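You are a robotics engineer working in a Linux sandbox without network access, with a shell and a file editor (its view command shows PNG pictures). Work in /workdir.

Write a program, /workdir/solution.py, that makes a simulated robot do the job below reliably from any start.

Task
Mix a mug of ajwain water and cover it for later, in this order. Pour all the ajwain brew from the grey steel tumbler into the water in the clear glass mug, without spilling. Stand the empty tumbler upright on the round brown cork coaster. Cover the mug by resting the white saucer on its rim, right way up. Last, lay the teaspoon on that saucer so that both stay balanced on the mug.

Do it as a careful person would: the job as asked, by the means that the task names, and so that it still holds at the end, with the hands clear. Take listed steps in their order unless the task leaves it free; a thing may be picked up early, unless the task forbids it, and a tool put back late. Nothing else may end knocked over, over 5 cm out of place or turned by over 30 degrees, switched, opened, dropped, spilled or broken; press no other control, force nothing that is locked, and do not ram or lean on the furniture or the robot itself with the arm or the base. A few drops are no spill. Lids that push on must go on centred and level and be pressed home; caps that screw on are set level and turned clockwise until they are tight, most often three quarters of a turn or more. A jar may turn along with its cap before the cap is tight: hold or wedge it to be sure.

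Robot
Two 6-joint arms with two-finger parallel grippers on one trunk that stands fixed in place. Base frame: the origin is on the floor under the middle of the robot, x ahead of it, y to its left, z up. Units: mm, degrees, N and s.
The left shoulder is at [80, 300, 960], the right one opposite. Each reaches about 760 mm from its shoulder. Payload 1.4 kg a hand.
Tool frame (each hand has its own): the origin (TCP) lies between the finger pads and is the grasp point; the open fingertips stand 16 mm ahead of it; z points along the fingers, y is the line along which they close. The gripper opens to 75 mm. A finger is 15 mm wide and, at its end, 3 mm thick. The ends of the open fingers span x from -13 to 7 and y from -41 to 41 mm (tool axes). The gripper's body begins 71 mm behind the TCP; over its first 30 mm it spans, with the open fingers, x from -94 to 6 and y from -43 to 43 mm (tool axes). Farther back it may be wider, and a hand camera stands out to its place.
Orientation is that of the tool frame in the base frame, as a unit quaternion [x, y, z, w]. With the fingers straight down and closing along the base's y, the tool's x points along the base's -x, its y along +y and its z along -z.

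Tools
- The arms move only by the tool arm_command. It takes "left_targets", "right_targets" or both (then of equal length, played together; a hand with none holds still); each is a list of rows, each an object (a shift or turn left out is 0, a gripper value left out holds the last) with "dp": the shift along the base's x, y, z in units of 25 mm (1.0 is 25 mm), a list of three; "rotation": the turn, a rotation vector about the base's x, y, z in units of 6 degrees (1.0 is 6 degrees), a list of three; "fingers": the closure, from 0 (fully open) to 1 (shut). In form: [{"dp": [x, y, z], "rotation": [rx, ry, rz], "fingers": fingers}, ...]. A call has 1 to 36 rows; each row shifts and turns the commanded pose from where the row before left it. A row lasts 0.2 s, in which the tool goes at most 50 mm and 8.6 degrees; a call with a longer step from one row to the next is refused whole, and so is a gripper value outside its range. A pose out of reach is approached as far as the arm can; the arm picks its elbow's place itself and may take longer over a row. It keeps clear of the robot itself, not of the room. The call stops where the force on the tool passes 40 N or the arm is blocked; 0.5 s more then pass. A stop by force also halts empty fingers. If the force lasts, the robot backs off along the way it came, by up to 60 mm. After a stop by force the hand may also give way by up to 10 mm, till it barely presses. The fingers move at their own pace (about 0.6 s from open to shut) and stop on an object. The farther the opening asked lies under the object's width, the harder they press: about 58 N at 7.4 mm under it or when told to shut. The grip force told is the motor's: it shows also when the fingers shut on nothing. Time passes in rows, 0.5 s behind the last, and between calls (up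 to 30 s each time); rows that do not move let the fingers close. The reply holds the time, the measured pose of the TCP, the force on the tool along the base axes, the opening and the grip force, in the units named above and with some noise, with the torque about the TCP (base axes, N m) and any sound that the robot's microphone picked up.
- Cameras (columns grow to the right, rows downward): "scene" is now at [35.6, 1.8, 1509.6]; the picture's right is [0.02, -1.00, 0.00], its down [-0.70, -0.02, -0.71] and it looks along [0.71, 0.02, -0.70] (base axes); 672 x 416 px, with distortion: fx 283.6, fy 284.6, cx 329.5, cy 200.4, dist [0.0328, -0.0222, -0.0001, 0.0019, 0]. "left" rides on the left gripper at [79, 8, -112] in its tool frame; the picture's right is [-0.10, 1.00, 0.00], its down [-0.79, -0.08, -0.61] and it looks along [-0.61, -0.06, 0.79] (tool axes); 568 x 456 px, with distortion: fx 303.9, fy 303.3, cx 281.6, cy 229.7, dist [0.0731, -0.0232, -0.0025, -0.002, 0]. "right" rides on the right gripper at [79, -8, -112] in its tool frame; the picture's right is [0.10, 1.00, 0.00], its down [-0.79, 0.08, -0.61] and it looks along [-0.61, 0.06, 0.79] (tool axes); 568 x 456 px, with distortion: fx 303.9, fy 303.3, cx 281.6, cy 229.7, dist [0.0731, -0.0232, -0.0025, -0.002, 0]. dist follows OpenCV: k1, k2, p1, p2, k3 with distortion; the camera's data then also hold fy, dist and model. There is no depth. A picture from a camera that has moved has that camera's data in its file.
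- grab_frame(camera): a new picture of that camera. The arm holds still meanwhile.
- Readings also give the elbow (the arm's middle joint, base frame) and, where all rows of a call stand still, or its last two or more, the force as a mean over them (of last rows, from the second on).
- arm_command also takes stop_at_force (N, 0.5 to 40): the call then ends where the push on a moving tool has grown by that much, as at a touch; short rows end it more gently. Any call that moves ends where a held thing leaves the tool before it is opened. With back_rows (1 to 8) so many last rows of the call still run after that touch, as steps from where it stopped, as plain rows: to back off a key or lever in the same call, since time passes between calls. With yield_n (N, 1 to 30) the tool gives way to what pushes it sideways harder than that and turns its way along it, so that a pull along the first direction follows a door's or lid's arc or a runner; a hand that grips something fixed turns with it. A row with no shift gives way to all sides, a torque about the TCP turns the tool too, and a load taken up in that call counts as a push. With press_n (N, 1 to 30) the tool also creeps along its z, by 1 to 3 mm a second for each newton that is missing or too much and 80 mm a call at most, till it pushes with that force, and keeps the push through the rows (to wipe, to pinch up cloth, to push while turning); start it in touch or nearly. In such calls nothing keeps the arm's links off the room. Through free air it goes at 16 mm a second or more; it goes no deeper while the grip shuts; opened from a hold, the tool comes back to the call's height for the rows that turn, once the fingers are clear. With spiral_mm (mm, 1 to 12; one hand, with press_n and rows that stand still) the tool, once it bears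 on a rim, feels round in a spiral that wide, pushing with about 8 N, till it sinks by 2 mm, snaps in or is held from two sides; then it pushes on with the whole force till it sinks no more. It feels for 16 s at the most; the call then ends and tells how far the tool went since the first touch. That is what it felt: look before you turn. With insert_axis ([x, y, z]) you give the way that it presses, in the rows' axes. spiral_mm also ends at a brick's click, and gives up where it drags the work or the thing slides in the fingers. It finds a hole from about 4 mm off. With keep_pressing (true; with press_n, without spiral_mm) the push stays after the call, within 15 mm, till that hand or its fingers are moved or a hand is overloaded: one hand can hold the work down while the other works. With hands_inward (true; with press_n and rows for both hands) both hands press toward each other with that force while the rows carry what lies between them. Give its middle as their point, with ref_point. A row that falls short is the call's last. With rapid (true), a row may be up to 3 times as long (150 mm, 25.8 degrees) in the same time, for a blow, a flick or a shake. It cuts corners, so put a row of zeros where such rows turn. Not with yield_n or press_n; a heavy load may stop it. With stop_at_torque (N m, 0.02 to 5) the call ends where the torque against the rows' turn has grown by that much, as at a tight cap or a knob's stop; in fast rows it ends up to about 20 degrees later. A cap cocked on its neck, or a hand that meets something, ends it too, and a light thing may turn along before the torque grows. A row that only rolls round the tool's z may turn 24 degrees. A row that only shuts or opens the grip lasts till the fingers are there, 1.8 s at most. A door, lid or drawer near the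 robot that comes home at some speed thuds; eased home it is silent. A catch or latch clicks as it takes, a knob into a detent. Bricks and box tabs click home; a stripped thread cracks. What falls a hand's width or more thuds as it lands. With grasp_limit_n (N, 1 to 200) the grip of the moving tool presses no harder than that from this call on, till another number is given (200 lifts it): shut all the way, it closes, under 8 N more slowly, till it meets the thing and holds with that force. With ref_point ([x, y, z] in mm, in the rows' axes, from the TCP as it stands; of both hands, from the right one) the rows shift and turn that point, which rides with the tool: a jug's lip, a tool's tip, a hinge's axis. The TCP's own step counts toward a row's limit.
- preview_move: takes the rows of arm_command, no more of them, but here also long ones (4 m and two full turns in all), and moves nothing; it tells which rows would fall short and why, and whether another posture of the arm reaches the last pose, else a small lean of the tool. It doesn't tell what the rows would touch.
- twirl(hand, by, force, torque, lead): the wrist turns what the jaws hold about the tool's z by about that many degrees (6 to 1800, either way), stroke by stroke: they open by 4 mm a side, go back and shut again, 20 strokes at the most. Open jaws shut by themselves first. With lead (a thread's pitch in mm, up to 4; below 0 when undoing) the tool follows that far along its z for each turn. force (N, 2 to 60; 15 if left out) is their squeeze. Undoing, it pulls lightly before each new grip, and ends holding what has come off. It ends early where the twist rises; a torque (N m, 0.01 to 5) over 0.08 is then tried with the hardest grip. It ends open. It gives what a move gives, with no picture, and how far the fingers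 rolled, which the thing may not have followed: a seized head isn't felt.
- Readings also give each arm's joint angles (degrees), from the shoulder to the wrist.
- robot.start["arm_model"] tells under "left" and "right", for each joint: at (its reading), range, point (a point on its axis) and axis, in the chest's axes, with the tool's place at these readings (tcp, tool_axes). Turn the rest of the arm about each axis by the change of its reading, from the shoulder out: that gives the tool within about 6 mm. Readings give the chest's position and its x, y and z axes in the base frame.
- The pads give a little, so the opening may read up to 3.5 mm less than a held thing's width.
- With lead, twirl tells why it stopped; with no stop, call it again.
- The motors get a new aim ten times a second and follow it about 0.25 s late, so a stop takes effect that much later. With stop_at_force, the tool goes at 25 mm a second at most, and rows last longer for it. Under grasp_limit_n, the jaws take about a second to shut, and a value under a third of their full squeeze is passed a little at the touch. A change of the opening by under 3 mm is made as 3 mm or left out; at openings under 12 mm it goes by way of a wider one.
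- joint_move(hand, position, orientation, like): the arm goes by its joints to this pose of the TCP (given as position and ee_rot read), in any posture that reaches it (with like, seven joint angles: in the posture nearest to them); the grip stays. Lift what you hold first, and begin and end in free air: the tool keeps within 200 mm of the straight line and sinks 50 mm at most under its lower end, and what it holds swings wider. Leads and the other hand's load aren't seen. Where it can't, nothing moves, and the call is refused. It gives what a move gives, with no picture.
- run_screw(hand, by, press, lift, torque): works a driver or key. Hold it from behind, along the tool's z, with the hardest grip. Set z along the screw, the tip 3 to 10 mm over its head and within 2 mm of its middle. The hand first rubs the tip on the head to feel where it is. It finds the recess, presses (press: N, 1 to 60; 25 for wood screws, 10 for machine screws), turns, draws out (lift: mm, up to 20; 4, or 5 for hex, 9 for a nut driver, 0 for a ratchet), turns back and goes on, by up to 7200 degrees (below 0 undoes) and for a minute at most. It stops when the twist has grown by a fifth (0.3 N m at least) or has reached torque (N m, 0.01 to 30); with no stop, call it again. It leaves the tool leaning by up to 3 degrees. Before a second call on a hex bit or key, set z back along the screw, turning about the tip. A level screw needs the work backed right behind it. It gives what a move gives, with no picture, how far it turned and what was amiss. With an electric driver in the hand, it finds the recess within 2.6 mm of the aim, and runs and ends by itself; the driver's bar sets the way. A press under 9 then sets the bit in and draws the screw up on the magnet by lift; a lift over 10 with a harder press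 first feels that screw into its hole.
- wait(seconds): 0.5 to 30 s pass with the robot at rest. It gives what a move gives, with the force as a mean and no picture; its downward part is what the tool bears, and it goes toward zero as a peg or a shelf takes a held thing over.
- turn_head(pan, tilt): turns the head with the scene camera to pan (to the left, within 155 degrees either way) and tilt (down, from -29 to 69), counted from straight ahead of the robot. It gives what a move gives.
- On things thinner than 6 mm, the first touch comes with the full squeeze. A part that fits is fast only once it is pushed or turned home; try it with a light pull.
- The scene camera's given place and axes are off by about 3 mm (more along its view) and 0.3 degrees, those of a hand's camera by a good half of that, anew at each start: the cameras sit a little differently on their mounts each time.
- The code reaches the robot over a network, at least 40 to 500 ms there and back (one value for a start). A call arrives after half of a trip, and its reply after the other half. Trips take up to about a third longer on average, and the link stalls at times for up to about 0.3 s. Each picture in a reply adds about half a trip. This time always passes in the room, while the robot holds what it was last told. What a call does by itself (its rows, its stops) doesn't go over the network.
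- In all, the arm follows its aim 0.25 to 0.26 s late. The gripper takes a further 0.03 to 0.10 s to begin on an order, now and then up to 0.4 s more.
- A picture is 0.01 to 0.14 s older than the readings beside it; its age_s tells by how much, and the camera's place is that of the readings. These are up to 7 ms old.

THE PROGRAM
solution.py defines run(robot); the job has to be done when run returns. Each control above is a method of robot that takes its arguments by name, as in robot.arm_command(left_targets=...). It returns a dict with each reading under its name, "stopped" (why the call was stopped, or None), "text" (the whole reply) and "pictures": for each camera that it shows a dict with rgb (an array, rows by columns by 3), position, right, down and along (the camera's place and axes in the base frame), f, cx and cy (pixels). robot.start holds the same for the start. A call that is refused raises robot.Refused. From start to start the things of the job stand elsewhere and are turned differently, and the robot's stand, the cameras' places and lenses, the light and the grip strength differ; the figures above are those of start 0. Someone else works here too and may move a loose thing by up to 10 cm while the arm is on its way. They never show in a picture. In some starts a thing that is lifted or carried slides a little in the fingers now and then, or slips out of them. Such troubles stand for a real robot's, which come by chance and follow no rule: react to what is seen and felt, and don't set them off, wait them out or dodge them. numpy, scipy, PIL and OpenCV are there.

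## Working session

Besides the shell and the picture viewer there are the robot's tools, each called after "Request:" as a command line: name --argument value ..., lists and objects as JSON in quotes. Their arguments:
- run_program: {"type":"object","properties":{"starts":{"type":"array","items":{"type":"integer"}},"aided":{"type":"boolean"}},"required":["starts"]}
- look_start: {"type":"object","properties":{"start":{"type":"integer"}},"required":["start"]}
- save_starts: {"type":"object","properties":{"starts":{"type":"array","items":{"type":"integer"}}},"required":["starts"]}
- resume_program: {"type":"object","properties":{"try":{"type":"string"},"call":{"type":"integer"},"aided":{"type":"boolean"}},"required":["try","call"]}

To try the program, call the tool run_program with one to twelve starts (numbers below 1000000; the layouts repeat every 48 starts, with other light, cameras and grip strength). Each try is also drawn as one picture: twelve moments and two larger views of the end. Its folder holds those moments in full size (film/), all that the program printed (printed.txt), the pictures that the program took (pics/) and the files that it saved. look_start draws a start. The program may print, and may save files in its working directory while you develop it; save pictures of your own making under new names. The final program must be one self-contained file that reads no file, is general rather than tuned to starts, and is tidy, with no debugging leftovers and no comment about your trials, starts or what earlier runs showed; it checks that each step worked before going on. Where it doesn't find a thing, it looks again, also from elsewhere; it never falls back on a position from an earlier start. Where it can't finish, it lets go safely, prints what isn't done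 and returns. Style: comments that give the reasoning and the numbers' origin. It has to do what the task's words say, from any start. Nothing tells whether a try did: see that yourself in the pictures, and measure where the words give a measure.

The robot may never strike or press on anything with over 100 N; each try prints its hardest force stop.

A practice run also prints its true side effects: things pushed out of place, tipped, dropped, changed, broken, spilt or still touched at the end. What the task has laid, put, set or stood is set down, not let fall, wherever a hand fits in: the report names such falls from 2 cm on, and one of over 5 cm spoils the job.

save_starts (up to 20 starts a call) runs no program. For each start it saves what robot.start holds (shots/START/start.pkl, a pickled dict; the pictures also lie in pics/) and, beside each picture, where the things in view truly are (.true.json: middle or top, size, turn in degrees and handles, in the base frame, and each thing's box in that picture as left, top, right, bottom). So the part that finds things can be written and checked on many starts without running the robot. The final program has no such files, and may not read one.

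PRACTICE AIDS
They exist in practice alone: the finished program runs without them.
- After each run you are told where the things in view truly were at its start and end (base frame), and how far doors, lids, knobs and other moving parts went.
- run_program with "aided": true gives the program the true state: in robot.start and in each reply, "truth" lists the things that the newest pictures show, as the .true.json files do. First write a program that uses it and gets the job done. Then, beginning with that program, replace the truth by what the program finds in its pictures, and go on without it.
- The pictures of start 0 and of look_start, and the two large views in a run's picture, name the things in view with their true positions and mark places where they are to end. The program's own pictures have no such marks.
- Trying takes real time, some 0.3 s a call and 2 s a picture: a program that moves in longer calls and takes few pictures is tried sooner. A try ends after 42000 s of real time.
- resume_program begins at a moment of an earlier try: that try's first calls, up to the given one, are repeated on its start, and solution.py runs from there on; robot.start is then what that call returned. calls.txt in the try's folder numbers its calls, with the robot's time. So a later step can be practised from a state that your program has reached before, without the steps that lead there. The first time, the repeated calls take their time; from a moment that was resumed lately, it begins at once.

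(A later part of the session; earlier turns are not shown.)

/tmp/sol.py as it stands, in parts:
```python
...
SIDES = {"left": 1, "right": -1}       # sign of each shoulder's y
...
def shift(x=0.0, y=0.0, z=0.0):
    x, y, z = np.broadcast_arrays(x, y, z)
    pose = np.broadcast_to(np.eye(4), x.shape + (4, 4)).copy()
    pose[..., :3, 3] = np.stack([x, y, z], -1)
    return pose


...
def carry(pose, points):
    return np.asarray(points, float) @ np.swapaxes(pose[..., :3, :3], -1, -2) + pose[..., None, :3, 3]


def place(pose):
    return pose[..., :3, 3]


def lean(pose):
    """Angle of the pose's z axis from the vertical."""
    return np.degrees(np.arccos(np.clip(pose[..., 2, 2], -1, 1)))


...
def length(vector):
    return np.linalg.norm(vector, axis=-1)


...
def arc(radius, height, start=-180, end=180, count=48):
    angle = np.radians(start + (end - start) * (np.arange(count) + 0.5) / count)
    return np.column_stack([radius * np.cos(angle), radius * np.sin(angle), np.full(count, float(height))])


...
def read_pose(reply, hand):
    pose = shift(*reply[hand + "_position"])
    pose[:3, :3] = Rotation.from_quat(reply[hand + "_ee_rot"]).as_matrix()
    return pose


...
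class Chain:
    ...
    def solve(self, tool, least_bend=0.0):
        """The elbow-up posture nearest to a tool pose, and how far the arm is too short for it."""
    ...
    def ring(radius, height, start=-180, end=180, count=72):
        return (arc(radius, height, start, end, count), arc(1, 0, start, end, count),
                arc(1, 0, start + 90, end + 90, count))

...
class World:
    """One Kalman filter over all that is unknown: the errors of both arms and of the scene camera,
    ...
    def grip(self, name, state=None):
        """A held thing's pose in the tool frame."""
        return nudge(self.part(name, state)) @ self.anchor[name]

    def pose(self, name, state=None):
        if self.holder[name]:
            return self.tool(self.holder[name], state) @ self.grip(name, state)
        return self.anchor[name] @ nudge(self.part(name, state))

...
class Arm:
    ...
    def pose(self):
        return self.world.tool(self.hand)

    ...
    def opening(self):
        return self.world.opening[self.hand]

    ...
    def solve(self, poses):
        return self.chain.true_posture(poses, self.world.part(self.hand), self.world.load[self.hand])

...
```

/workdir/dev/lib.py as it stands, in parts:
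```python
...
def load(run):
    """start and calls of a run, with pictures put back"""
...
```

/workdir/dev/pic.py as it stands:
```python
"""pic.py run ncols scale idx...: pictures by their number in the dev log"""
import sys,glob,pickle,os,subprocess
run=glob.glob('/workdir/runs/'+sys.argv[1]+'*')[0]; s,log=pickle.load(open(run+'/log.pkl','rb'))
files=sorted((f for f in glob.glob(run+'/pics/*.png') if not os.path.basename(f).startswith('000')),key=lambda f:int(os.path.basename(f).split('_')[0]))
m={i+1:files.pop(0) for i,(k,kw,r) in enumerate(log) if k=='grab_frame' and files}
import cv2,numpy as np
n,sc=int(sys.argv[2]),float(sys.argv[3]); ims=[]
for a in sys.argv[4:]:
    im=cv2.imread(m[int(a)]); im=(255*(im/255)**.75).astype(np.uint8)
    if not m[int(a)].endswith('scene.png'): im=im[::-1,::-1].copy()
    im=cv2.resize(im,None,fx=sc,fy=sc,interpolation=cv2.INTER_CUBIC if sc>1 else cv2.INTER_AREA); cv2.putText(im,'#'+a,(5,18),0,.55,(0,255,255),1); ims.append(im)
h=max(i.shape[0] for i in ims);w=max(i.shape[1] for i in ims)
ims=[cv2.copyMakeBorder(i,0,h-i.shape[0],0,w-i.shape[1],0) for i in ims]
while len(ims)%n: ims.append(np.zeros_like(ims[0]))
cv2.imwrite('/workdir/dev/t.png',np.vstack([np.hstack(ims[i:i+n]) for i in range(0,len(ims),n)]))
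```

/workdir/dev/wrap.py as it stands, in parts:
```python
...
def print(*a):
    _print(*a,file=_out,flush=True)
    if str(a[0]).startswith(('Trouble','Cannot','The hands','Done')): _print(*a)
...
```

```bash
cd /workdir/dev && cat > c40.py <<'EOF'
from lib import *
out=[]
for run in sorted(glob.glob('/workdir/runs/0[1-9]*')):
    if len(sys.argv)>1 and not any(a in run for a in sys.argv[1:]): continue
    if not os.path.exists(run+'/snap.pkl') or os.path.basename(run)<'014': continue
    sn=pickle.load(open(run+'/snap.pkl','rb')); s,log=pickle.load(open(run+'/log.pkl','rb'))
    try: w=World(s)
    except Exception: continue
    ks=sorted(sn); last=None
    for n,n2 in zip(ks,ks[1:]):
        w.__dict__.update(sn[n2][1]); w.posture=sn[n][1]['posture']; w.load=sn[n][1]['load']; h=w.holder.get('tumbler')
        if h and 70<lean(w.pose('tumbler'))<95:
            P=w.pose('tumbler'); ring=arc(37,93,count=360); i=carry(P,ring)[:,2].argmin()
            lip=carry(w.grip('tumbler'),[ring[i]])[0]
            e=np.array([-44,-64.]);e/=length(e); nrm=np.array([e[1],-e[0]])
            d=(lip[[0,2]]-[-6,16])@nrm
            after=[k for k in ks if k>n and sn[k][0]==h]
            out.append((d,os.path.basename(run),n,h,w.opening[h],lip,after[1:4])); break
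out.sort(key=lambda o:o[0])
print(len(out),np.percentile([o[0] for o in out],[5,25,50,75,95]))
for o in out[:30]: print('%.1f'%o[0],*o[1:5],o[5].round(),o[6])
pickle.dump(out,open('/tmp/c40.pkl','wb'))
EOF
python c40.py
```

```text
97 [18.55 24.03 27.04 30.81 34.07]
14.1 038_start202 58 left 69.9 [-45.  37. -16.] [66, 67, 69]
17.6 036_start124 60 left 70.4 [-45.  35. -10.] [68, 69, 72]
17.8 036_start22 73 right 68.1 [-34. -36.   7.] [81, 82, 84]
17.9 014_start25 61 right 64.4 [-35. -35.   5.] [68, 69, 71]
18.5 038_start210 59 left 68.0 [-52.  37. -18.] [67, 68, 70]
18.5 022_start10 64 left 69.4 [-51.  37. -17.] [72, 73, 75]
19.3 036_start38 57 left 67.1 [-54.  36. -20.] [65, 66, 68]
19.5 038_start206 63 right 67.0 [-51. -34. -15.] [71, 72, 74]
20.9 014_start33 56 left 68.2 [-38.  36.   7.] [63, 64, 66]
21.2 019_start22 69 right 62.7 [-49. -36.  -9.] [77, 78, 80]
21.4 020_start22 68 right 65.8 [-41. -37.   3.] [76, 77, 79]
21.7 023_start116 68 left 65.0 [-38.  36.   7.] [76, 77, 79]
21.8 016_start22 67 right 64.2 [-37. -36.   9.] [74, 75, 77]
21.8 017_start24 91 right 63.6 [-37. -38.  10.] [94, 95, 100]
21.8 016_start24 97 right 63.3 [-38. -36.   8.] [104, 105]
22.1 037_start124 60 left 69.7 [-53.  35. -14.] [68, 69, 72]
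22.2 037_start5 64 left 70.8 [-53.  33. -13.] [72, 73, 75]
22.3 021_start3 60 left 65.3 [-55.  36. -16.] [68, 69, 71]
22.5 036_start116 60 left 66.3 [-55.  36. -15.] [68, 69, 71]
23.0 022_start18 63 left 65.1 [-56.  37. -16.] [71, 72, 74]
23.2 014_start22 66 right 64.2 [-38. -36.  10.] [73, 74, 76]
23.5 038_start205 58 right 65.8 [-54. -36. -13.] [66, 67, 69]
23.5 014_start1 62 left 64.2 [-38.  36.  11.] [69, 70, 72]
23.7 037_start28 60 left 69.7 [-55.  34. -13.] [68, 69, 72]
24.0 022_start9 64 left 66.2 [-55.  37. -13.] [72, 73, 76]
24.2 037_start23 65 left 64.2 [-57.  36. -15.] [73, 74, 76]
24.4 023_start119 61 left 64.4 [-41.  35.   8.] [70, 71, 74]
24.5 015_start22 67 right 63.4 [-38. -35.  12.] [74, 75, 77]
24.6 014_start14 62 right 63.9 [-41. -36.   8.] [69, 70, 72]
24.7 016_start34 60 left 64.0 [-41.  38.   9.] [63, 68, 69]
```

```bash
cd /workdir/dev && cat > c41.py <<'EOF'
import pickle,glob,os,cv2,sys,numpy as np
out=pickle.load(open('/tmp/c40.pkl','rb')); a,b=int(sys.argv[1]),int(sys.argv[2]); ims=[]
for d,run,n,h,wd,lip,after in out[a:b]:
    run='/workdir/runs/'+run; s,log=pickle.load(open(run+'/log.pkl','rb'))
    files=sorted((f for f in glob.glob(run+'/pics/*.png') if not os.path.basename(f).startswith('000')),key=lambda f:int(os.path.basename(f).split('_')[0]))
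    m={i+1:files.pop(0) for i,(k,kw,r) in enumerate(log) if k=='grab_frame' and files}
    if after[0] not in m: continue
    im=cv2.imread(m[after[0]]); im=(255*(im/255)**.65).astype(np.uint8)[::-1,::-1].copy()
    im=im[60:300,60:300] if lip[1]>0 else im[60:300,270:510]
    im=im.copy(); cv2.putText(im,'%s %.0f'%(run[-12:],d),(5,18),0,.5,(0,255,255),1); ims.append(im)
n=6
while len(ims)%n: ims.append(np.zeros_like(ims[0]))
cv2.imwrite('/workdir/dev/t.png',np.vstack([np.hstack(ims[i:i+n]) for i in range(0,len(ims),n)]))
EOF
python c41.py 0 24
```

```text
(no output)
```

View /workdir/dev/t.png

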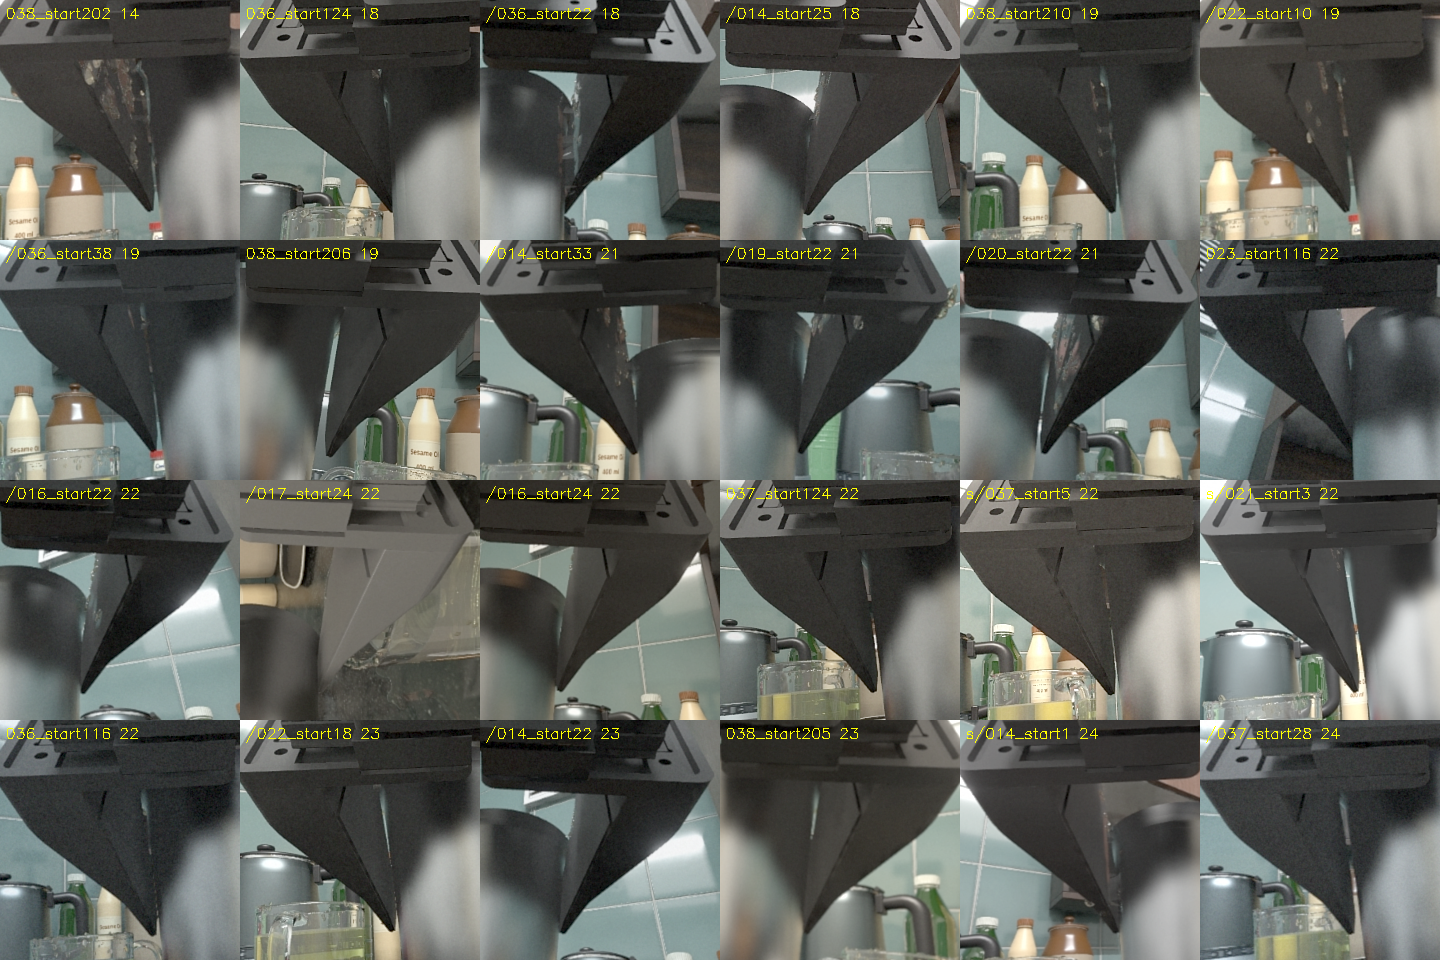

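```bash
cd /workdir && grep -n "PICK teaspoon" runs/038_start211/dev.txt | head -2; awk '/PICK saucer/{f=1} f' runs/038_start211/dev.txt | cut -c1-210; grep -n "water\|Trouble" runs/038_start205/dev.txt
```

```text
76:PICK teaspoon left 6
82:PICK teaspoon left 6
PICK saucer right 1
     #86 scene sau+ coa+ tum+ mug+ tea+
     #87 right sau+
     #90 scene sau+ coa+ tum+ mug+ tea+
     #91 right sau+
 244 #92 line    r err [ 1.6  0.1  1.3 -0.  -0.2  0.1] w 22.0 | est [ 676.5 -209.9  920. ] 0 | 
 245 #93 settle  r err [-0.4 -0.3 -1.2  0.  -0.4  0.1] w 22.0 | est [ 676.5 -209.9  920. ] 0 | 
 247 #94 jaws0   r  w 1.8 | est [ 676.5 -209.9  920. ] 0 | 
 249 #95 line    r err [-1.7 -0.3 -7.2 -0.5  1.5 -0. ] w 1.4 | est [ 676.3 -210.5  945.3] 0 | 
     #96 grip  sau w1.4 [-1. -1. -2. -7.  1. -1.]  lean 7
fetch saucer 0.7984662743590619 0 False
     #98 grip  sau w1.4 [-1. -1.  0. -0. -0. -0.]  lean 1
     #99 scene sau+ coa+ tum+ tea+  find-mug?
     #100 right sau+ mug+ d[-0.9 -2.3 -1.4 -7.2  0.7 -1.5]
 259 #101 line    r err [-0.2  0.  -1.6 -0.1 -0.1  0. ] w 1.4 | est [ 691.8  -17.7 1032.1] 0 | 
SET saucer [701.1 -13.6 998.7] lean 0 pitch 21
 261 #102 line    r err [ 0.4 -0.7  0.5 -0.1  0.1 -0. ] w 1.4 | est [ 701.5  -14.4 1017.1] 0 | 
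 261 #102 settle  r err [ 0.4 -0.7  0.5 -0.1  0.1 -0. ] w 1.4 | est [ 701.5  -14.4 1017.1] 0 | 
 263 #103 line    r err [ 0.9 -0.1  2.5  0.4 -0.8 -0.1] w 1.4 | est [ 702.1  -13.7 1010.4] 1 | 
 266 #105 jaws22  r  w 21.3 | est [ 702.3  -13.7 1008.7] 0 | 
 269 #106 line    r err [-0.5  0.8 -4.1 -0.3  0.3  0.1] w 21.3 | est [ 702.3  -13.7 1008.7] 0 | 
     #109 scene sau+ coa+ tum+ mug+ tea+
     #110 scene sau+ coa+ tum+ mug+ tea+
fetch teaspoon 59.86640388854704 35.01283055228663 False
PICK teaspoon left 6
     #114 scene sau+0.66  find-tea?
     #115 left  sau+ mug+ tea+
     #117 scene sau+ tum+  find-tea=[ -7.6 -82.7]
     #118 left  tea+
fetch teaspoon 62.813942204099554 35.030520219269555 False
PICK teaspoon left 6
 302 #119 jaws30  l  w 29.7 | est [ 459.3 -105.   917. ] 0 yaw -11 | 
     #121 scene tum+  find-tea?
     #122 left  sau+ mug+ tea+
     #124 scene sau+ coa+ tum+  find-tea?
     #125 left  mug+0.74 tea+
 322 #130 line    l err [-1.5 -0.2  2.2 -0.1  0.2 -0.1] w 29.7 | est [ 462.9 -107.7  917. ] 0 yaw -11 | 
 323 #131 settle  l err [-0.9 -0.   0.4  0.1 -0.3 -0.1] w 29.7 | est [ 462.9 -107.7  917. ] 0 yaw -11 | 
 325 #132 line    l err [ 1.1  0.3  2.3 -0.2 -0.4  0.1] w 29.7 | est [ 462.9 -107.7  917. ] 0 yaw -11 | 
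 327 #133 jaws0   l  w 5.6 | est [ 462.9 -107.7  917. ] 0 yaw -11 | 
 329 #134 line    l err [ 1.  -0.7 -1.1  0.5  0.5  0.1] w 5.6 | est [ 464.8 -108.3  945.3] 0 yaw -11 | 
fetch teaspoon 49.704267063079755 0 False
     #138 scene sau+ mug+
     #139 left  sau+
 339 #140 line    l err [ 0.7  0.3  1.8  0.1  0.  -0.3] w 5.6 | est [ 682.9   -1.3 1058.8] 8 yaw -26 | 
SET teaspoon [ 696.6   -8.5 1028.1] lean 8 pitch 31
   [141] arm_command stopped=stopped in row 7 (left hand): the force on the tool passed its limit at 40 N (the readings are from after the stop); the commanded pose is now the measured one 
Trouble: the left arm was stopped (stopped in row 7 (left hand): the force on the tool passed its limit at 40 N (the readings are from after the stop); the commanded pose is now the measured one).
fetch teaspoon 48.790998525112876 0 False
     #144 scene sau+0.67 mug+
     #145 left  sau- find-sau?
 346 #146 line    l err [  0.2  -0.5 -12.1   0.4   0.8   0.2] w 5.6 | est [ 682.3   -1.9 1044.4] 7 yaw -26 | 
SET teaspoon [ 696.5   -8.6 1028.1] lean 8 pitch 31
 348 #147 line    l err [-1.2  0.6 23.8 -1.3 -2.4 -0.2] w 5.6 | est [ 694.5   -7.7 1068.3] 11 yaw -26 | 
   [149] arm_command stopped=stopped in row 5 (left hand): the force on the tool passed its limit at 40 N (the readings are from after the stop); the commanded pose is now the measured one 
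Trouble: the left arm was stopped (stopped in row 5 (left hand): the force on the tool passed its limit at 40 N (the readings are from after the stop); the commanded pose is now the measured one).
fetch teaspoon 53.073767986126676 0 False
fetch teaspoon 53.073767986126676 38.24311212085994 False
     #152 scene sau- find-sau? mug+
     #153 left  sau- find-sau?
     #155 right sau- find-sau? coa+ tum+
     #159 scene sau- find-sau=[ 8.2 -8.9] coa+ tum+ mug+
fetch teaspoon 58.387936574607984 0 False
fetch teaspoon 58.387936574607984 57.280032136589895 False
     #163 scene sau+ mug+
     #164 left  sau+
 399 #165 line    l err [ 0.4  0.4 -8.6  0.3  0.9  0.1] w 5.6 | est [ 688.4  -10.8 1054.5] 11 yaw -26 | 
SET teaspoon [ 702.7  -18.5 1034.9] lean 12 pitch 27
 401 #166 line    l err [-1.3 -0.9 15.6 -0.6 -1.5 -0.1] w 5.6 | est [ 700.2  -18.8 1066.2] 14 yaw -26 | 
 408 #170 settle  l err [-0.2 -0.7  2.2 -0.4 -0.   0. ] w 5.6 | est [ 701.2  -18.5 1052.1] 12 yaw -26 | 
 410 #171 line    l err [ 0.1 -0.2  8.4 -0.7 -1.1 -0. ] w 5.6 | est [ 701.5  -18.1 1048.8] 13 yaw -26 | 
 413 #173 jaws30  l  w 29.7 | est [ 703.   -18.8 1017.2] 0 yaw -26 | 
 416 #174 line    l err [-1.5  0.4 19.  -0.8 -1.6 -0.1] w 29.7 | est [ 703.   -18.8 1017.2] 0 yaw -26 | 
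     #178 scene sau+ coa+ tum+ mug+
dark 0.204
     #180 scene sau+ coa+ tum+ mug+
     #181 scene sau+ coa+ tum+ mug+
fetch saucer 67.96560923131976 0.7142140639064934 False
PICK saucer right 0
     #186 scene sau+ coa+ tum+ mug+
     #187 right sau+ coa+ mug-
     #189 scene sau+ coa+ tum+ mug+
     #190 right sau+ mug+
 454 #191 line    r err [-0.2 -0.6  1.1 -0.1 -0.1  0.1] w 21.3 | est [ 709.3  -21.1 1010.1] 7 | 
 454 #191 settle  r err [-0.2 -0.6  1.1 -0.1 -0.1  0.1] w 21.3 | est [ 709.3  -21.1 1010.1] 7 | 
 455 #192 jaws0   r  w 1.0 | est [ 709.3  -21.1 1010.1] 7 | 
 457 #193 line    r err [-1.  -0.1 -5.4 -0.4  1.  -0.4] w 1.0 | est [ 709.7  -20.9 1038.8] 6 | 
     #194 grip  sau w1.0 [0. 1. 1. 7. 2. 1.]  lean 7
fetch saucer 0.532957056585855 0 False
     #196 grip  sau w1.0 [ 1. -0.  1.  0.  1. -0.]  lean 2
     #197 scene sau+ coa+ tum+ mug+
     #198 right sau+ mug+ d[0.8 1.1 2.5 6.8 2.4 1.3]
 463 #199 line    r err [-0.  -0.2 -3.7  0.3  0.6  0. ] w 1.0 | est [ 695.   -23.  1029.8] 1 | 
SET saucer [701.8 -15.3 998.7] lean 0 pitch 21
 465 #200 line    r err [ 0.4  0.3 -0.2 -0.1  0.  -0.3] w 1.0 | est [ 702.4  -15.3 1016.3] 0 | 
 465 #200 settle  r err [ 0.4  0.3 -0.2 -0.1  0.  -0.3] w 1.0 | est [ 702.4  -15.3 1016.3] 0 | 
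 467 #201 line    r err [ 1.4  0.3  1.4  0.  -0.9 -0.1] w 1.0 | est [ 703.4  -15.1 1008.9] 1 | 
 470 #203 jaws22  r  w 22.0 | est [ 703.5  -15.1 1008.7] 0 | 
 473 #204 line    r err [-0.6  0.  -4.3 -0.1  0.4 -0.1] w 22.0 | est [ 703.5  -15.1 1008.7] 0 | 
     #207 scene sau+ coa+ tum+ mug+
     #208 scene sau+ coa+ tum+ mug+
dark 0.215
Done.
33:water -0.04 -0.13
40:water -0.04 -0.16
41:Trouble: the brew has not been seen to go into the mug.
47:water -0.04 -0.17
54:water -0.04 -0.16
```

View /workdir/runs/038_start211/film.png

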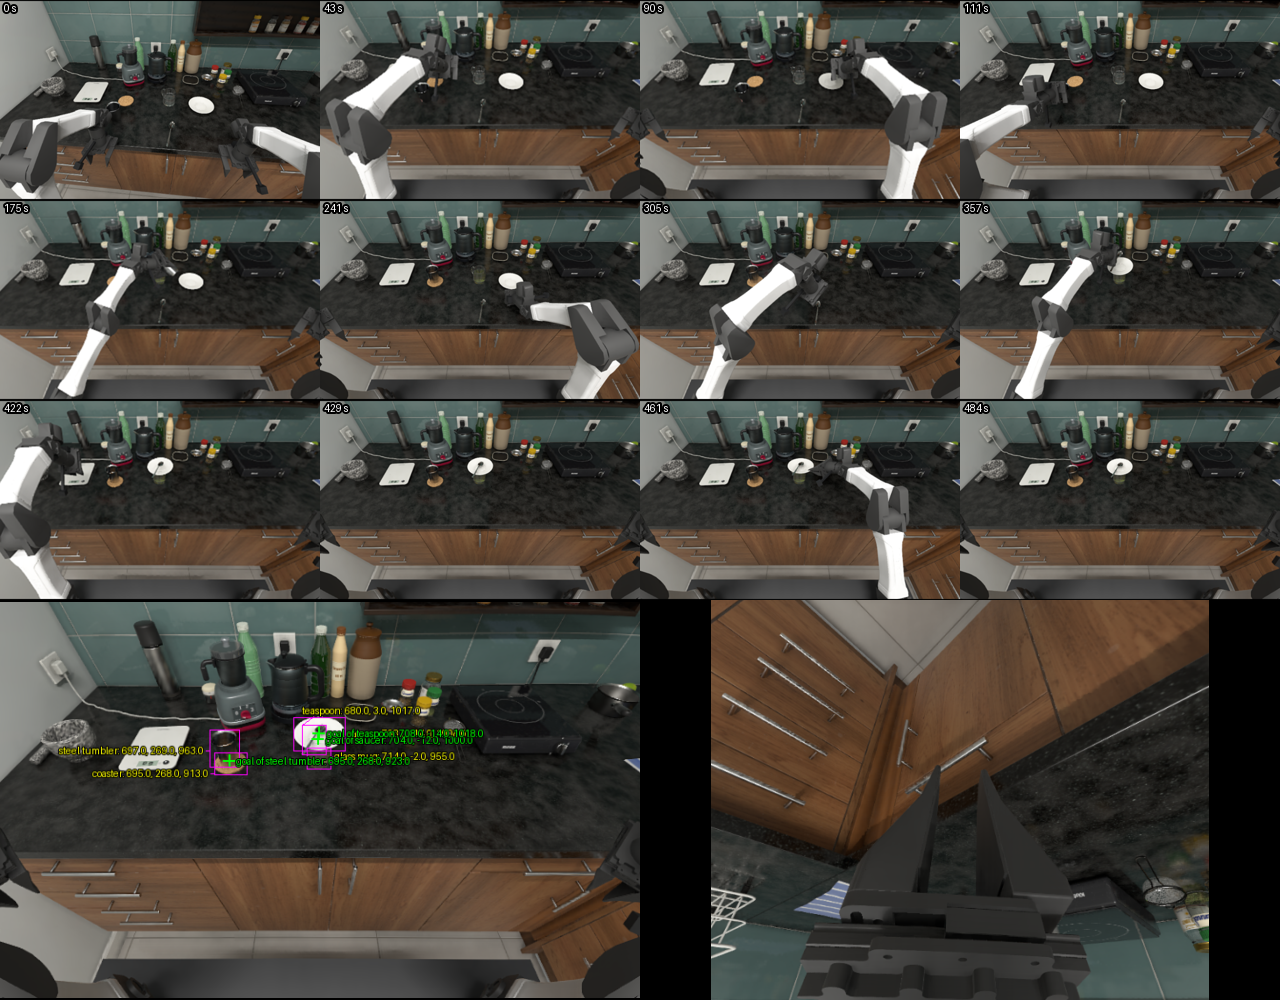

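```bash
cd /workdir/dev && python pic.py 038_start211 3 0.8 135 137 139 143 145 151 153 162 164; python - <<'EOF'
from lib import *
s,log=pickle.load(open('/workdir/runs/038_start211/log.pkl','rb'))
for i in range(135,174):
    k,kw,r=log[i-1]
    if k=='grab_frame': continue
    rows=kw.get('left_targets')
    if rows is None: print(i,k); continue
    dp=np.sum([x.get('dp',[0,0,0]) for x in rows],0)*25; ro=np.sum([x.get('rotation',[0,0,0]) for x in rows],0)*6
    print(i,len(rows),dp.round(),ro.round(),r['left_position'],r['left_wrist_force'],r['left_ft_torque'],r['left_joint angles'],(r['stopped'] or '')[:30])
print(log[140][2]['text'])
EOF
```

```text
136 31 [223. 134.  99.] [  4. -12. -14.] [641.2, 11.3, 1097.5] [-12.4, 6.7, -6.6] [-0.05, -0.07, 0.0] [25.8, 44.4, 0.0, 40.6, 27.4, 88.4, 2.3] 
140 3 [2. 2. 2.] [ 0.  0. -0.] [644.0, 13.2, 1101.5] [-7.9, 4.2, -4.6] [-0.06, -0.04, 0.03] [25.5, 46.1, 0.0, 36.5, 29.9, 87.8, 1.8] 
141 7 [ 14.  -8. -11.] [-1. -1.  1.] [658.5, 4.7, 1072.0] [3.9, -1.3, 1.4] [0.06, 0.1, 0.06] [25.7, 52.0, 0.0, 31.8, 29.9, 88.1, 2.0] stopped in row 7 (left hand): 
142 5 [-15.   9.  34.] [-1. -2.  0.] [640.9, 14.7, 1109.1] [8.0, -4.2, 3.9] [0.02, 0.11, 0.04] [25.6, 45.4, 0.0, 36.2, 30.6, 88.3, 2.3] 
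146 4 [  2.  -3. -11.] [ 0.  0. -1.] [643.6, 11.9, 1087.2] [10.2, -4.5, 2.7] [0.05, 0.08, -0.02] [25.7, 45.4, 0.0, 40.5, 27.6, 88.3, 2.2] 
147 5 [ 13.  -4. -12.] [ 0.  1. -0.] [654.4, 7.8, 1110.7] [-12.0, 5.8, -6.0] [0.01, -0.12, 0.03] [25.5, 49.2, 0.0, 30.9, 29.6, 87.9, 2.0] 
148 7 [  0.  -1. -31.] [2. 3. 0.] [653.4, 7.5, 1071.5] [-11.8, 6.3, -4.3] [-0.04, -0.08, 0.04] [25.7, 51.2, 0.0, 32.4, 31.4, 88.3, 2.0] 
149 5 [ 4. -2. 26.] [-2. -4. -0.] [658.1, 5.3, 1058.9] [11.9, -5.5, 4.6] [0.04, 0.11, 0.01] [25.7, 52.8, 0.0, 31.8, 30.9, 88.3, 2.1] stopped in row 5 (left hand): 
150 6 [-9.  5. 52.] [-4. -7.  0.] [649.2, 10.4, 1118.3] [12.7, -5.9, 4.3] [0.0, 0.09, 0.01] [25.6, 42.6, 0.0, 43.8, 20.5, 88.2, 2.2] 
154 arm_command
156 arm_command
157 24 [-109.  247.    8.] [-1.  0. 26.] [540.5, 255.8, 1128.2] [2.1, -0.9, -0.5] [0.02, 0.0, -0.02] [6.2, -1.5, 0.0, 102.0, 6.0, 94.2, 5.0] 
158 24 [-106.  242.   -1.] [ 2.  2. 25.] [434.3, 499.2, 1130.6] [-0.2, -2.5, -2.4] [-0.03, -0.04, 0.07] [-30.7, -13.8, 0.0, 111.4, 9.6, 83.2, 0.1] 
160 24 [ 112. -249.    2.] [ -1.  -2. -25.] [542.1, 253.5, 1132.2] [-3.9, 1.8, -2.8] [-0.03, 0.07, 0.0] [6.7, -1.4, 0.0, 101.6, 5.7, 94.9, 5.2] 
161 24 [ 103. -250.  -29.] [  2.   2. -27.] [649.5, 5.7, 1108.6] [-9.9, 5.3, -5.8] [-0.08, -0.06, 0.01] [25.9, 43.4, 0.0, 43.9, 20.4, 88.1, 2.2] 
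165 3 [-4.  0.  2.] [0. 0. 0.] [647.2, 4.5, 1097.9] [-0.9, 1.7, -3.9] [-0.06, -0.03, -0.03] [26.2, 43.7, 0.0, 44.4, 21.3, 88.4, 2.3] 
166 6 [13. -7. -2.] [-0. -1.  0.] [658.0, -2.6, 1109.3] [-7.4, 3.5, -4.2] [-0.02, -0.03, -0.03] [26.3, 47.3, 0.0, 37.5, 21.9, 88.5, 2.2] 
167 6 [  2.   1. -18.] [1. 2. 0.] [659.3, -2.9, 1088.3] [-5.4, 3.7, -2.7] [0.01, -0.01, -0.05] [26.3, 48.1, 0.0, 39.3, 21.5, 88.5, 2.2] 
168 3 [2. 2. 8.] [-0. -1.  0.] [660.1, -1.4, 1101.2] [-8.0, 3.7, -3.0] [0.0, -0.04, 0.0] [26.2, 48.1, 0.0, 37.4, 22.1, 88.5, 2.2] 
169 4 [ -2.  -1. -17.] [ 1.  2. -0.] [659.3, -2.0, 1080.1] [-6.6, 3.8, -3.9] [0.0, -0.04, 0.02] [26.1, 48.5, 0.0, 39.4, 22.1, 88.1, 2.2] 
170 5 [-0.  0. 20.] [-1. -2.  0.] [659.6, -2.9, 1095.5] [-2.0, 0.0, -2.2] [0.05, -0.02, -0.01] [26.2, 48.2, 0.0, 37.9, 22.0, 88.3, 2.6] 
171 8 [-2.  2.  5.] [-0. -2.  0.] [659.2, -2.2, 1091.8] [7.8, -3.8, 2.3] [0.01, 0.11, 0.01] [26.2, 46.0, 0.0, 43.8, 17.4, 88.3, 2.4] 
172 3 [-0.  0. -3.] [0. 0. 0.] [658.6, -1.7, 1092.6] [-2.3, 1.6, -3.1] [-0.1, -0.01, -0.01] [26.2, 45.6, 0.0, 44.3, 17.1, 88.3, 2.0] 
173 2 [0 0 0] [0 0 0] [658.7, -1.7, 1093.0] [1.0, -0.5, -1.2] [0.01, 0.0, 0.01] [26.3, 45.7, 0.0, 44.1, 17.2, 88.6, 2.2] 
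clock: 342.1
left_position: [658.5, 4.7, 1072.0]
left_ee_rot: [0.181, 0.817, -0.144, 0.528]
left_wrist_force: [3.9, -1.3, 1.4]
left_ft_torque: [0.06, 0.1, 0.06]
left_grip_width: 5.6
left_grip_force: 34.6
left_joint angles: [25.7, 52.0, 0.0, 31.8, 29.9, 88.1, 2.0]
left_elbow: [266.1, 200.8, 1123.0]
right_position: [225.7, -481.5, 1056.6]
right_ee_rot: [0.41, 0.902, -0.047, 0.129]
right_wrist_force: [0.6, 0.4, 0.0]
right_ft_torque: [0.02, 0.0, 0.0]
right_grip_width: 21.3
right_grip_force: 0.1
right_joint angles: [-48.4, -8.0, 0.0, 93.7, 78.6, 89.0, 0.6]
right_elbow: [49.0, -288.0, 1221.1]
left joints allow a turn about the tool's z of: [120.0, -110.0]
chest position: [-0.2, 0.1, 959.9]
chest axes: [[1.0, 0.0, 0.0], [0.0, 1.0, 0.0], [0.0, 0.0, 1.0]]
head pan, tilt: [-0.1, 48.0]
stops so far: 1, the hardest at 40 N
stopped in row 7 (left hand): the force on the tool passed its limit at 40 N (the readings are from after the stop); the commanded pose is now the measured one
```

View /workdir/dev/t.png

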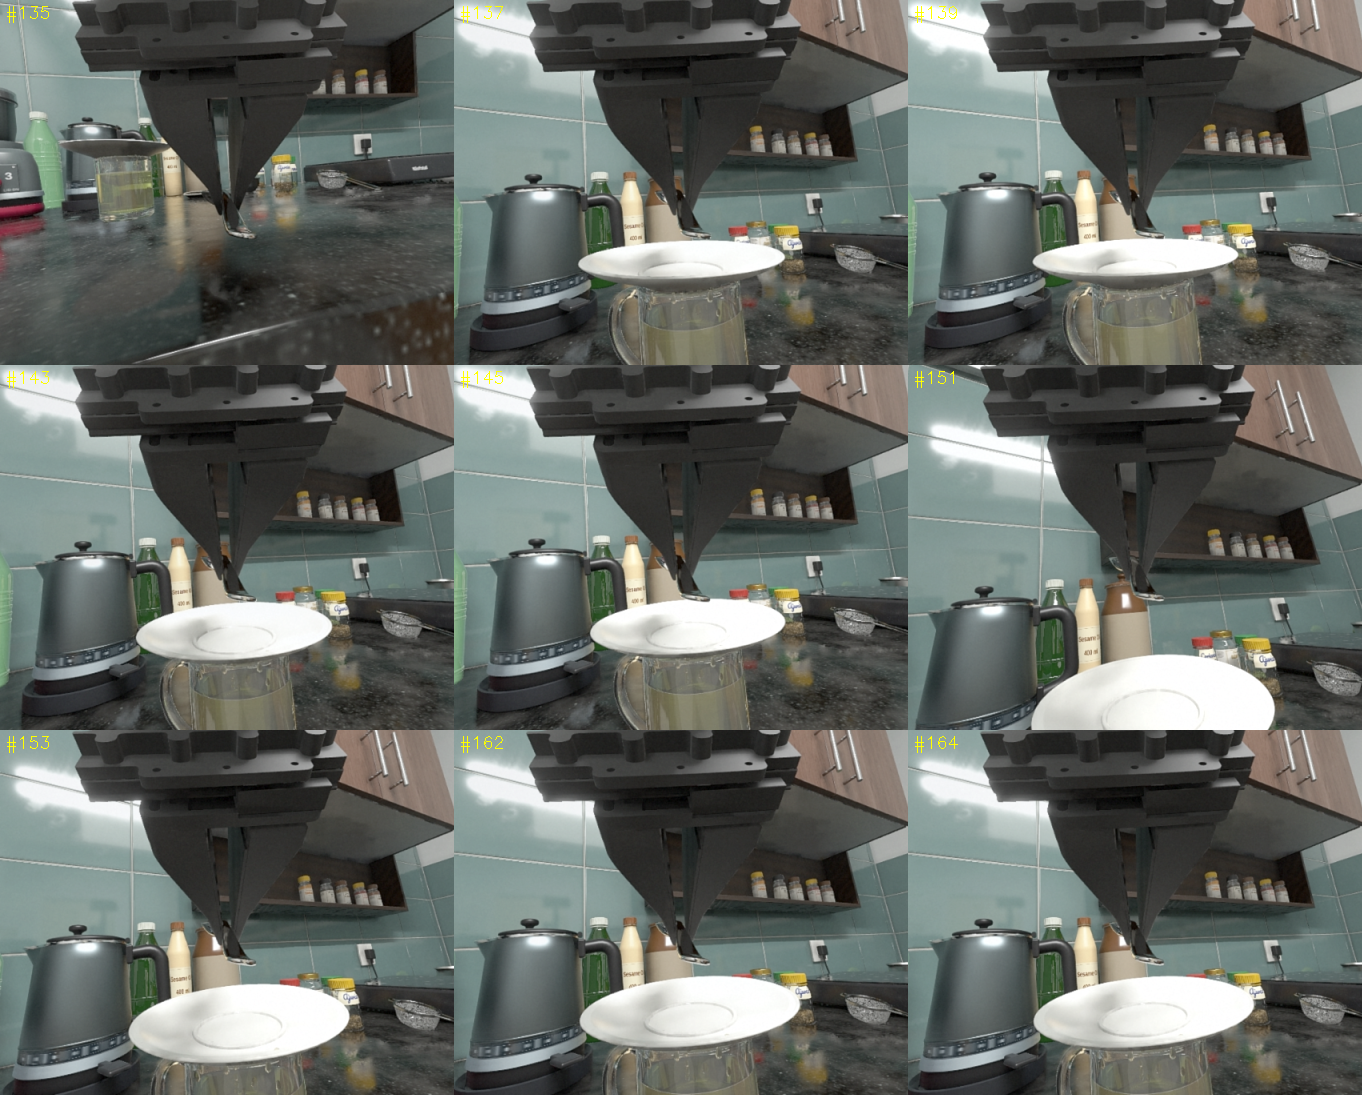

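```bash
cd /workdir/dev && cat > c42.py <<'EOF'
from lib import *
run='/workdir/runs/'+sys.argv[1]; hand=sys.argv[2]; a,b=int(sys.argv[3]),int(sys.argv[4])
s,log=pickle.load(open(run+'/log.pkl','rb')); w=World(s); ch=w.chain[hand]; print(ch.links, ch.low, ch.high)
cmd=None
for i,(k,kw,r) in enumerate(log,1):
    if k=='joint_move' and kw['hand']==hand:
        cmd=shift(*kw['position']); cmd[:3,:3]=Rotation.from_quat(kw['orientation']).as_matrix()
    if k=='arm_command' and hand+'_targets' in kw and isinstance(r,dict):
        tr=[]
        for x in kw[hand+'_targets']:
            cmd=cmd.copy(); cmd[:3,3]+=np.array(x.get('dp',[0,0,0]))*25; cmd[:3,:3]=Rotation.from_rotvec(np.array(x.get('rotation',[0,0,0]))*6.,degrees=True).as_matrix()@cmd[:3,:3]
            tr.append(ch.solve(cmd)[0][1:4])
        if a<=i<=b:
            p=ch.solve(read_pose(r,hand))[0]; q,short=ch.solve(cmd)
            print(i,'t',r['clock'],'cmd',q[1:4],'is',p[1:4],'lead',(q-p)[1:4],'joints',r[hand+'_joint angles'][1:5],'STOP' if r['stopped'] else '')
            if len(sys.argv)>5: print('     ',np.array(tr)[:,:2].round(1).tolist())
        if r['stopped']: cmd=read_pose(r,hand)
EOF
python c42.py 038_start211 left 134 174 v
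```

```text
[np.float64(20.00099997500125), np.float64(263.97723386686215), np.float64(252.18526919707267), np.float64(74.03058403557176)] [-172.99 -178.     16.    -74.23  -88.   -118.  ] [148.01  28.   161.23 101.77  88.   118.  ]
134 t 329.5 cmd [-61.97  67.7   33.31] is [-60.39  67.17  34.1 ] lead [-1.58  0.53 -0.79] joints [29.6, 0.0, 81.1, 20.3] 
      [[-59.3, 73.1], [-60.1, 71.7], [-61.2, 70.8], [-61.5, 69.7], [-61.8, 68.7], [-61.9, 68.0], [-62.0, 67.7], [-62.0, 67.7]]
136 t 337.2 cmd [-44.65  25.48  41.88] is [-45.49  26.65  41.21] lead [ 0.84 -1.17  0.66] joints [44.4, 0.0, 40.6, 27.4] 
      [[-62.0, 67.1], [-62.1, 65.7], [-62.2, 64.7], [-62.3, 63.4], [-62.5, 61.7], [-62.5, 59.4], [-62.3, 56.7], [-61.4, 53.2], [-59.5, 49.1], [-58.6, 44.1], [-62.1, 47.9], [-63.1, 49.8], [-63.8, 51.4], [-64.3, 52.5], [-64.6, 53.3], [-64.4, 53.6], [-63.2, 53.1], [-61.4, 51.5], [-60.7, 50.6], [-59.7, 49.4], [-58.6, 48.0], [-57.4, 46.3], [-56.2, 44.5], [-54.9, 42.7], [-53.6, 40.8], [-50.8, 36.0], [-48.2, 31.7], [-46.3, 28.3], [-45.1, 26.2], [-44.7, 25.5], [-44.7, 25.5]]
140 t 339.8 cmd [-43.58  22.94  43.45] is [-43.61  22.15  44.01] lead [ 0.03  0.8  -0.56] joints [46.1, 0.0, 36.5, 29.9] 
      [[-44.1, 24.2], [-43.6, 22.9], [-43.6, 22.9]]
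141 t 342.1 cmd [-38.21  16.35  43.81] is [-37.9   17.82  43.72] lead [-0.3  -1.47  0.09] joints [52.0, 0.0, 31.8, 29.9] STOP
      [[-42.7, 21.9], [-41.9, 20.3], [-40.7, 19.1], [-39.5, 17.8], [-38.6, 16.8], [-38.2, 16.4], [-38.2, 16.4]]
142 t 344.0 cmd [-45.21  24.8   41.87] is [-44.47  22.13  44.57] lead [-0.74  2.66 -2.7 ] joints [45.4, 0.0, 36.2, 30.6] 
      [[-39.7, 19.6], [-42.2, 22.1], [-44.3, 24.1], [-45.2, 24.8], [-45.2, 24.8]]
146 t 346.9 cmd [-45.05  26.8   40.08] is [-44.51  26.48  41.45] lead [-0.54  0.32 -1.37] joints [45.4, 0.0, 40.5, 27.6] 
      [[-45.2, 25.3], [-45.2, 26.3], [-45.0, 26.8], [-45.0, 26.8]]
147 t 348.7 cmd [-38.22  16.38  44.48] is [-40.62  16.91  43.44] lead [ 2.4  -0.53  1.05] joints [49.2, 0.0, 30.9, 29.6] 
      [[-43.2, 24.5], [-41.3, 21.5], [-39.2, 18.0], [-38.2, 16.4], [-38.2, 16.4]]
148 t 350.8 cmd [-36.43  17.54  45.15] is [-38.59  18.1   45.47] lead [ 2.16 -0.56 -0.32] joints [51.2, 0.0, 32.4, 31.4] 
      [[-38.1, 16.5], [-37.8, 16.7], [-37.3, 17.0], [-36.9, 17.3], [-36.6, 17.5], [-36.4, 17.5], [-36.4, 17.5]]
149 t 352.6 cmd [-37.33  16.38  43.18] is [-36.88  17.5   44.88] lead [-0.45 -1.12 -1.7 ] joints [52.8, 0.0, 31.8, 30.9] STOP
      [[-36.6, 17.2], [-36.9, 16.8], [-37.2, 16.5], [-37.3, 16.4], [-37.3, 16.4]]
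150 t 355.8 cmd [-47.41  31.04  33.81] is [-47.18  29.47  34.61] lead [-0.22  1.56 -0.81] joints [42.6, 0.0, 43.8, 20.5] 
      [[-38.8, 19.7], [-41.6, 23.8], [-44.6, 27.6], [-46.6, 30.1], [-47.4, 31.0], [-47.4, 31.0]]
157 t 377.9 cmd [-91.23  89.3   19.26] is [-91.51  88.18  19.83] lead [ 0.28  1.12 -0.57] joints [-1.5, 0.0, 102.0, 6.0] 
      [[-48.6, 31.6], [-49.6, 33.4], [-51.3, 36.3], [-53.5, 40.0], [-56.1, 44.1], [-58.8, 48.4], [-61.6, 52.8], [-64.6, 57.1], [-67.5, 61.3], [-70.4, 65.3], [-73.2, 69.0], [-75.9, 72.4], [-78.5, 75.5], [-80.8, 78.3], [-83.0, 80.8], [-84.9, 82.9], [-86.6, 84.7], [-88.0, 86.1], [-89.2, 87.3], [-90.1, 88.2], [-90.7, 88.8], [-91.1, 89.2], [-91.2, 89.3], [-91.2, 89.3]]
158 t 383.5 cmd [-103.     98.54   23.17] is [-103.72   97.57   23.33] lead [ 0.72  0.97 -0.16] joints [-13.8, 0.0, 111.4, 9.6] 
      [[-90.7, 89.6], [-91.7, 90.0], [-92.3, 90.6], [-93.2, 91.3], [-94.1, 92.2], [-95.3, 93.2], [-96.4, 94.2], [-97.7, 95.3], [-98.9, 96.3], [-100.0, 97.2], [-101.1, 98.0], [-102.0, 98.6], [-102.7, 99.2], [-103.2, 99.5], [-103.6, 99.8], [-103.9, 99.9], [-104.0, 99.9], [-104.0, 99.8], [-103.8, 99.5], [-103.5, 99.1], [-103.2, 98.8], [-103.1, 98.6], [-103.0, 98.5], [-103.0, 98.5]]
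160 t 391.0 cmd [-89.89  87.99  18.8 ] is [-91.39  87.77  19.39] lead [ 1.49  0.22 -0.59] joints [-1.4, 0.0, 101.6, 5.7] 
      [[-103.1, 98.6], [-103.2, 98.6], [-103.5, 98.8], [-103.8, 98.9], [-104.0, 99.1], [-103.9, 99.2], [-103.4, 99.2], [-102.9, 99.1], [-102.4, 98.5], [-101.9, 97.4], [-101.1, 96.6], [-100.1, 96.0], [-99.1, 95.3], [-97.9, 94.5], [-96.6, 93.5], [-95.3, 92.6], [-94.1, 91.6], [-92.9, 90.6], [-91.9, 89.8], [-91.0, 89.0], [-90.4, 88.5], [-90.0, 88.1], [-89.9, 88.0], [-89.9, 88.0]]
161 t 396.5 cmd [-44.86  29.43  34.92] is [-46.4   29.71  34.39] lead [ 1.55 -0.28  0.53] joints [43.4, 0.0, 43.9, 20.4] 
      [[-89.0, 88.5], [-88.6, 87.5], [-87.9, 86.9], [-87.0, 86.0], [-85.8, 84.9], [-84.3, 83.4], [-82.6, 81.7], [-80.6, 79.6], [-78.3, 77.1], [-75.9, 74.3], [-73.3, 71.2], [-70.5, 67.8], [-67.6, 64.1], [-64.6, 60.1], [-61.6, 55.8], [-58.6, 51.5], [-55.7, 47.0], [-52.9, 42.8], [-50.3, 38.5], [-48.1, 34.8], [-46.3, 31.8], [-45.2, 30.0], [-44.9, 29.4], [-44.9, 29.4]]
165 t 399.2 cmd [-45.63  29.87  35.76] is [-46.08  30.14  35.36] lead [ 0.45 -0.28  0.4 ] joints [43.7, 0.0, 44.4, 21.3] 
      [[-45.2, 29.6], [-45.6, 29.9], [-45.6, 29.9]]
166 t 401.3 cmd [-41.03  23.38  36.27] is [-42.39  23.17  36.02] lead [1.36 0.21 0.25] joints [47.3, 0.0, 37.5, 21.9] 
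      [[-45.1, 28.8], [-44.0, 27.4], [-42.7, 25.6], [-41.5, 24.0], [-41.0, 23.4], [-41.0, 23.4]]
167 t 403.2 cmd [-40.27  24.88  35.71] is [-41.76  25.17  35.48] lead [ 1.49 -0.29  0.23] joints [48.1, 0.0, 39.3, 21.5] 
      [[-41.0, 23.8], [-40.8, 24.2], [-40.5, 24.5], [-40.3, 24.8], [-40.3, 24.9], [-40.3, 24.9]]
168 t 404.6 cmd [-40.15  23.38  36.23] is [-41.99  23.78  35.68] lead [ 1.84 -0.4   0.55] joints [48.1, 0.0, 37.4, 22.1] 
      [[-40.2, 23.9], [-40.1, 23.4], [-40.1, 23.4]]
169 t 406.2 cmd [-39.79  24.88  36.42] is [-41.43  25.57  35.83] lead [ 1.64 -0.69  0.59] joints [48.5, 0.0, 39.4, 22.1] 
      [[-40.1, 23.8], [-39.9, 24.6], [-39.8, 24.9], [-39.8, 24.9]]
170 t 408.0 cmd [-40.56  23.38  36.46] is [-41.63  23.86  35.96] lead [ 1.07 -0.48  0.5 ] joints [48.2, 0.0, 37.9, 22.0] 
      [[-39.9, 24.5], [-40.2, 24.1], [-40.4, 23.6], [-40.6, 23.4], [-40.6, 23.4]]
171 t 410.3 cmd [-43.81  29.76  31.45] is [-43.89  29.71  31.35] lead [0.08 0.05 0.09] joints [46.0, 0.0, 43.8, 17.4] 
      [[-40.9, 24.5], [-41.7, 25.6], [-42.9, 26.7], [-43.3, 27.9], [-43.6, 28.9], [-43.8, 29.5], [-43.8, 29.8], [-43.8, 29.8]]
172 t 411.7 cmd [-43.71  29.83  31.73] is [-44.36  30.51  30.82] lead [ 0.65 -0.69  0.91] joints [45.6, 0.0, 44.3, 17.1] 
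      [[-43.7, 29.8], [-43.7, 29.8], [-43.7, 29.8]]
173 t 413.0 cmd [-43.71  29.83  31.73] is [-44.19  30.05  31.2 ] lead [ 0.48 -0.22  0.53] joints [45.7, 0.0, 44.1, 17.2] 
      [[-43.7, 29.8], [-43.7, 29.8]]
174 t 416.1 cmd [-50.37  29.75  37.19] is [-50.13  27.93  37.44] lead [-0.24  1.82 -0.24] joints [39.6, 0.0, 42.3, 23.3] 
      [[-44.2, 30.0], [-45.4, 30.4], [-46.0, 31.0], [-46.7, 31.2], [-47.5, 31.3], [-48.3, 31.4], [-49.0, 31.2], [-49.6, 30.7], [-50.0, 30.3], [-50.3, 29.9], [-50.4, 29.7], [-50.4, 29.7]]
```

```bash
cd /workdir/dev && cat > c43.py <<'EOF'
from lib import *
R=[]
for run in sorted(glob.glob('/workdir/runs/03[3-9]*')+glob.glob('/workdir/runs/02[1-3]*')):
    if not os.path.exists(run+'/log.pkl'): continue
    s,log=pickle.load(open(run+'/log.pkl','rb'))
    try: w=World(s)
    except Exception: continue
    for hand in SIDES:
        ch=w.chain[hand]; cmd=None; prev=None
        for i,(k,kw,r) in enumerate(log,1):
            if not isinstance(r,dict): continue
            if k=='joint_move' and kw['hand']==hand:
                cmd=shift(*kw['position']); cmd[:3,:3]=Rotation.from_quat(kw['orientation']).as_matrix(); prev=ch.solve(read_pose(r,hand))[0]
            if k=='arm_command' and hand+'_targets' in kw and cmd is not None:
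                tr=[cmd]
                for x in kw[hand+'_targets']:
                    cmd=cmd.copy(); cmd[:3,3]+=np.array(x.get('dp',[0,0,0]))*25; cmd[:3,:3]=Rotation.from_rotvec(np.array(x.get('rotation',[0,0,0]))*6.,degrees=True).as_matrix()@cmd[:3,:3]
                    tr.append(cmd)
                tr=ch.solve(np.array(tr))[0]; p=ch.solve(read_pose(r,hand))[0]
                R.append(dict(run=os.path.basename(run),hand=hand,i=i,tr=tr,p=p,prev=prev,stop=r['stopped'],F=np.array(r[hand+'_wrist_force']),grip=r[hand+'_grip_force'],w=r[hand+'_grip_width'],pos=place(read_pose(r,hand))-ch.base))
                prev=p
                if r['stopped']: cmd=read_pose(r,hand)
pickle.dump(R,open('/tmp/c43.pkl','wb')); print(len(R))
for x in R:
    if x['stop'] and 'force' in x['stop']: print(x['run'],x['hand'],x['i'],x['tr'][:,2].min().round(1),x['p'][2].round(1))
E=np.array([x['p'][2] for x in R]); F=np.array([length(x['F']) for x in R])
for a,b in itertools.pairwise([10,18,20,23,26,30,40,60,120]):
    m=(E>=a)&(E<b); print(a,b,m.sum(),np.percentile(F[m],[50,90,100]))
EOF
python c43.py
```

```text
6362
038_start211 left 141 16.4 17.8
038_start211 left 149 16.4 17.5
10 18 23 [ 5.41 13.34 15.69]
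18 20 15 [ 8.03 12.78 16.21]
20 23 40 [ 5.99 10.69 17.9 ]
23 26 89 [ 5.89  8.9  17.11]
26 30 138 [ 6.93 10.77 16.19]
30 40 466 [ 5.26  8.93 15.94]
40 60 1204 [ 4.8   7.81 15.05]
60 120 4140 [ 3.28  5.36 18.45]
```

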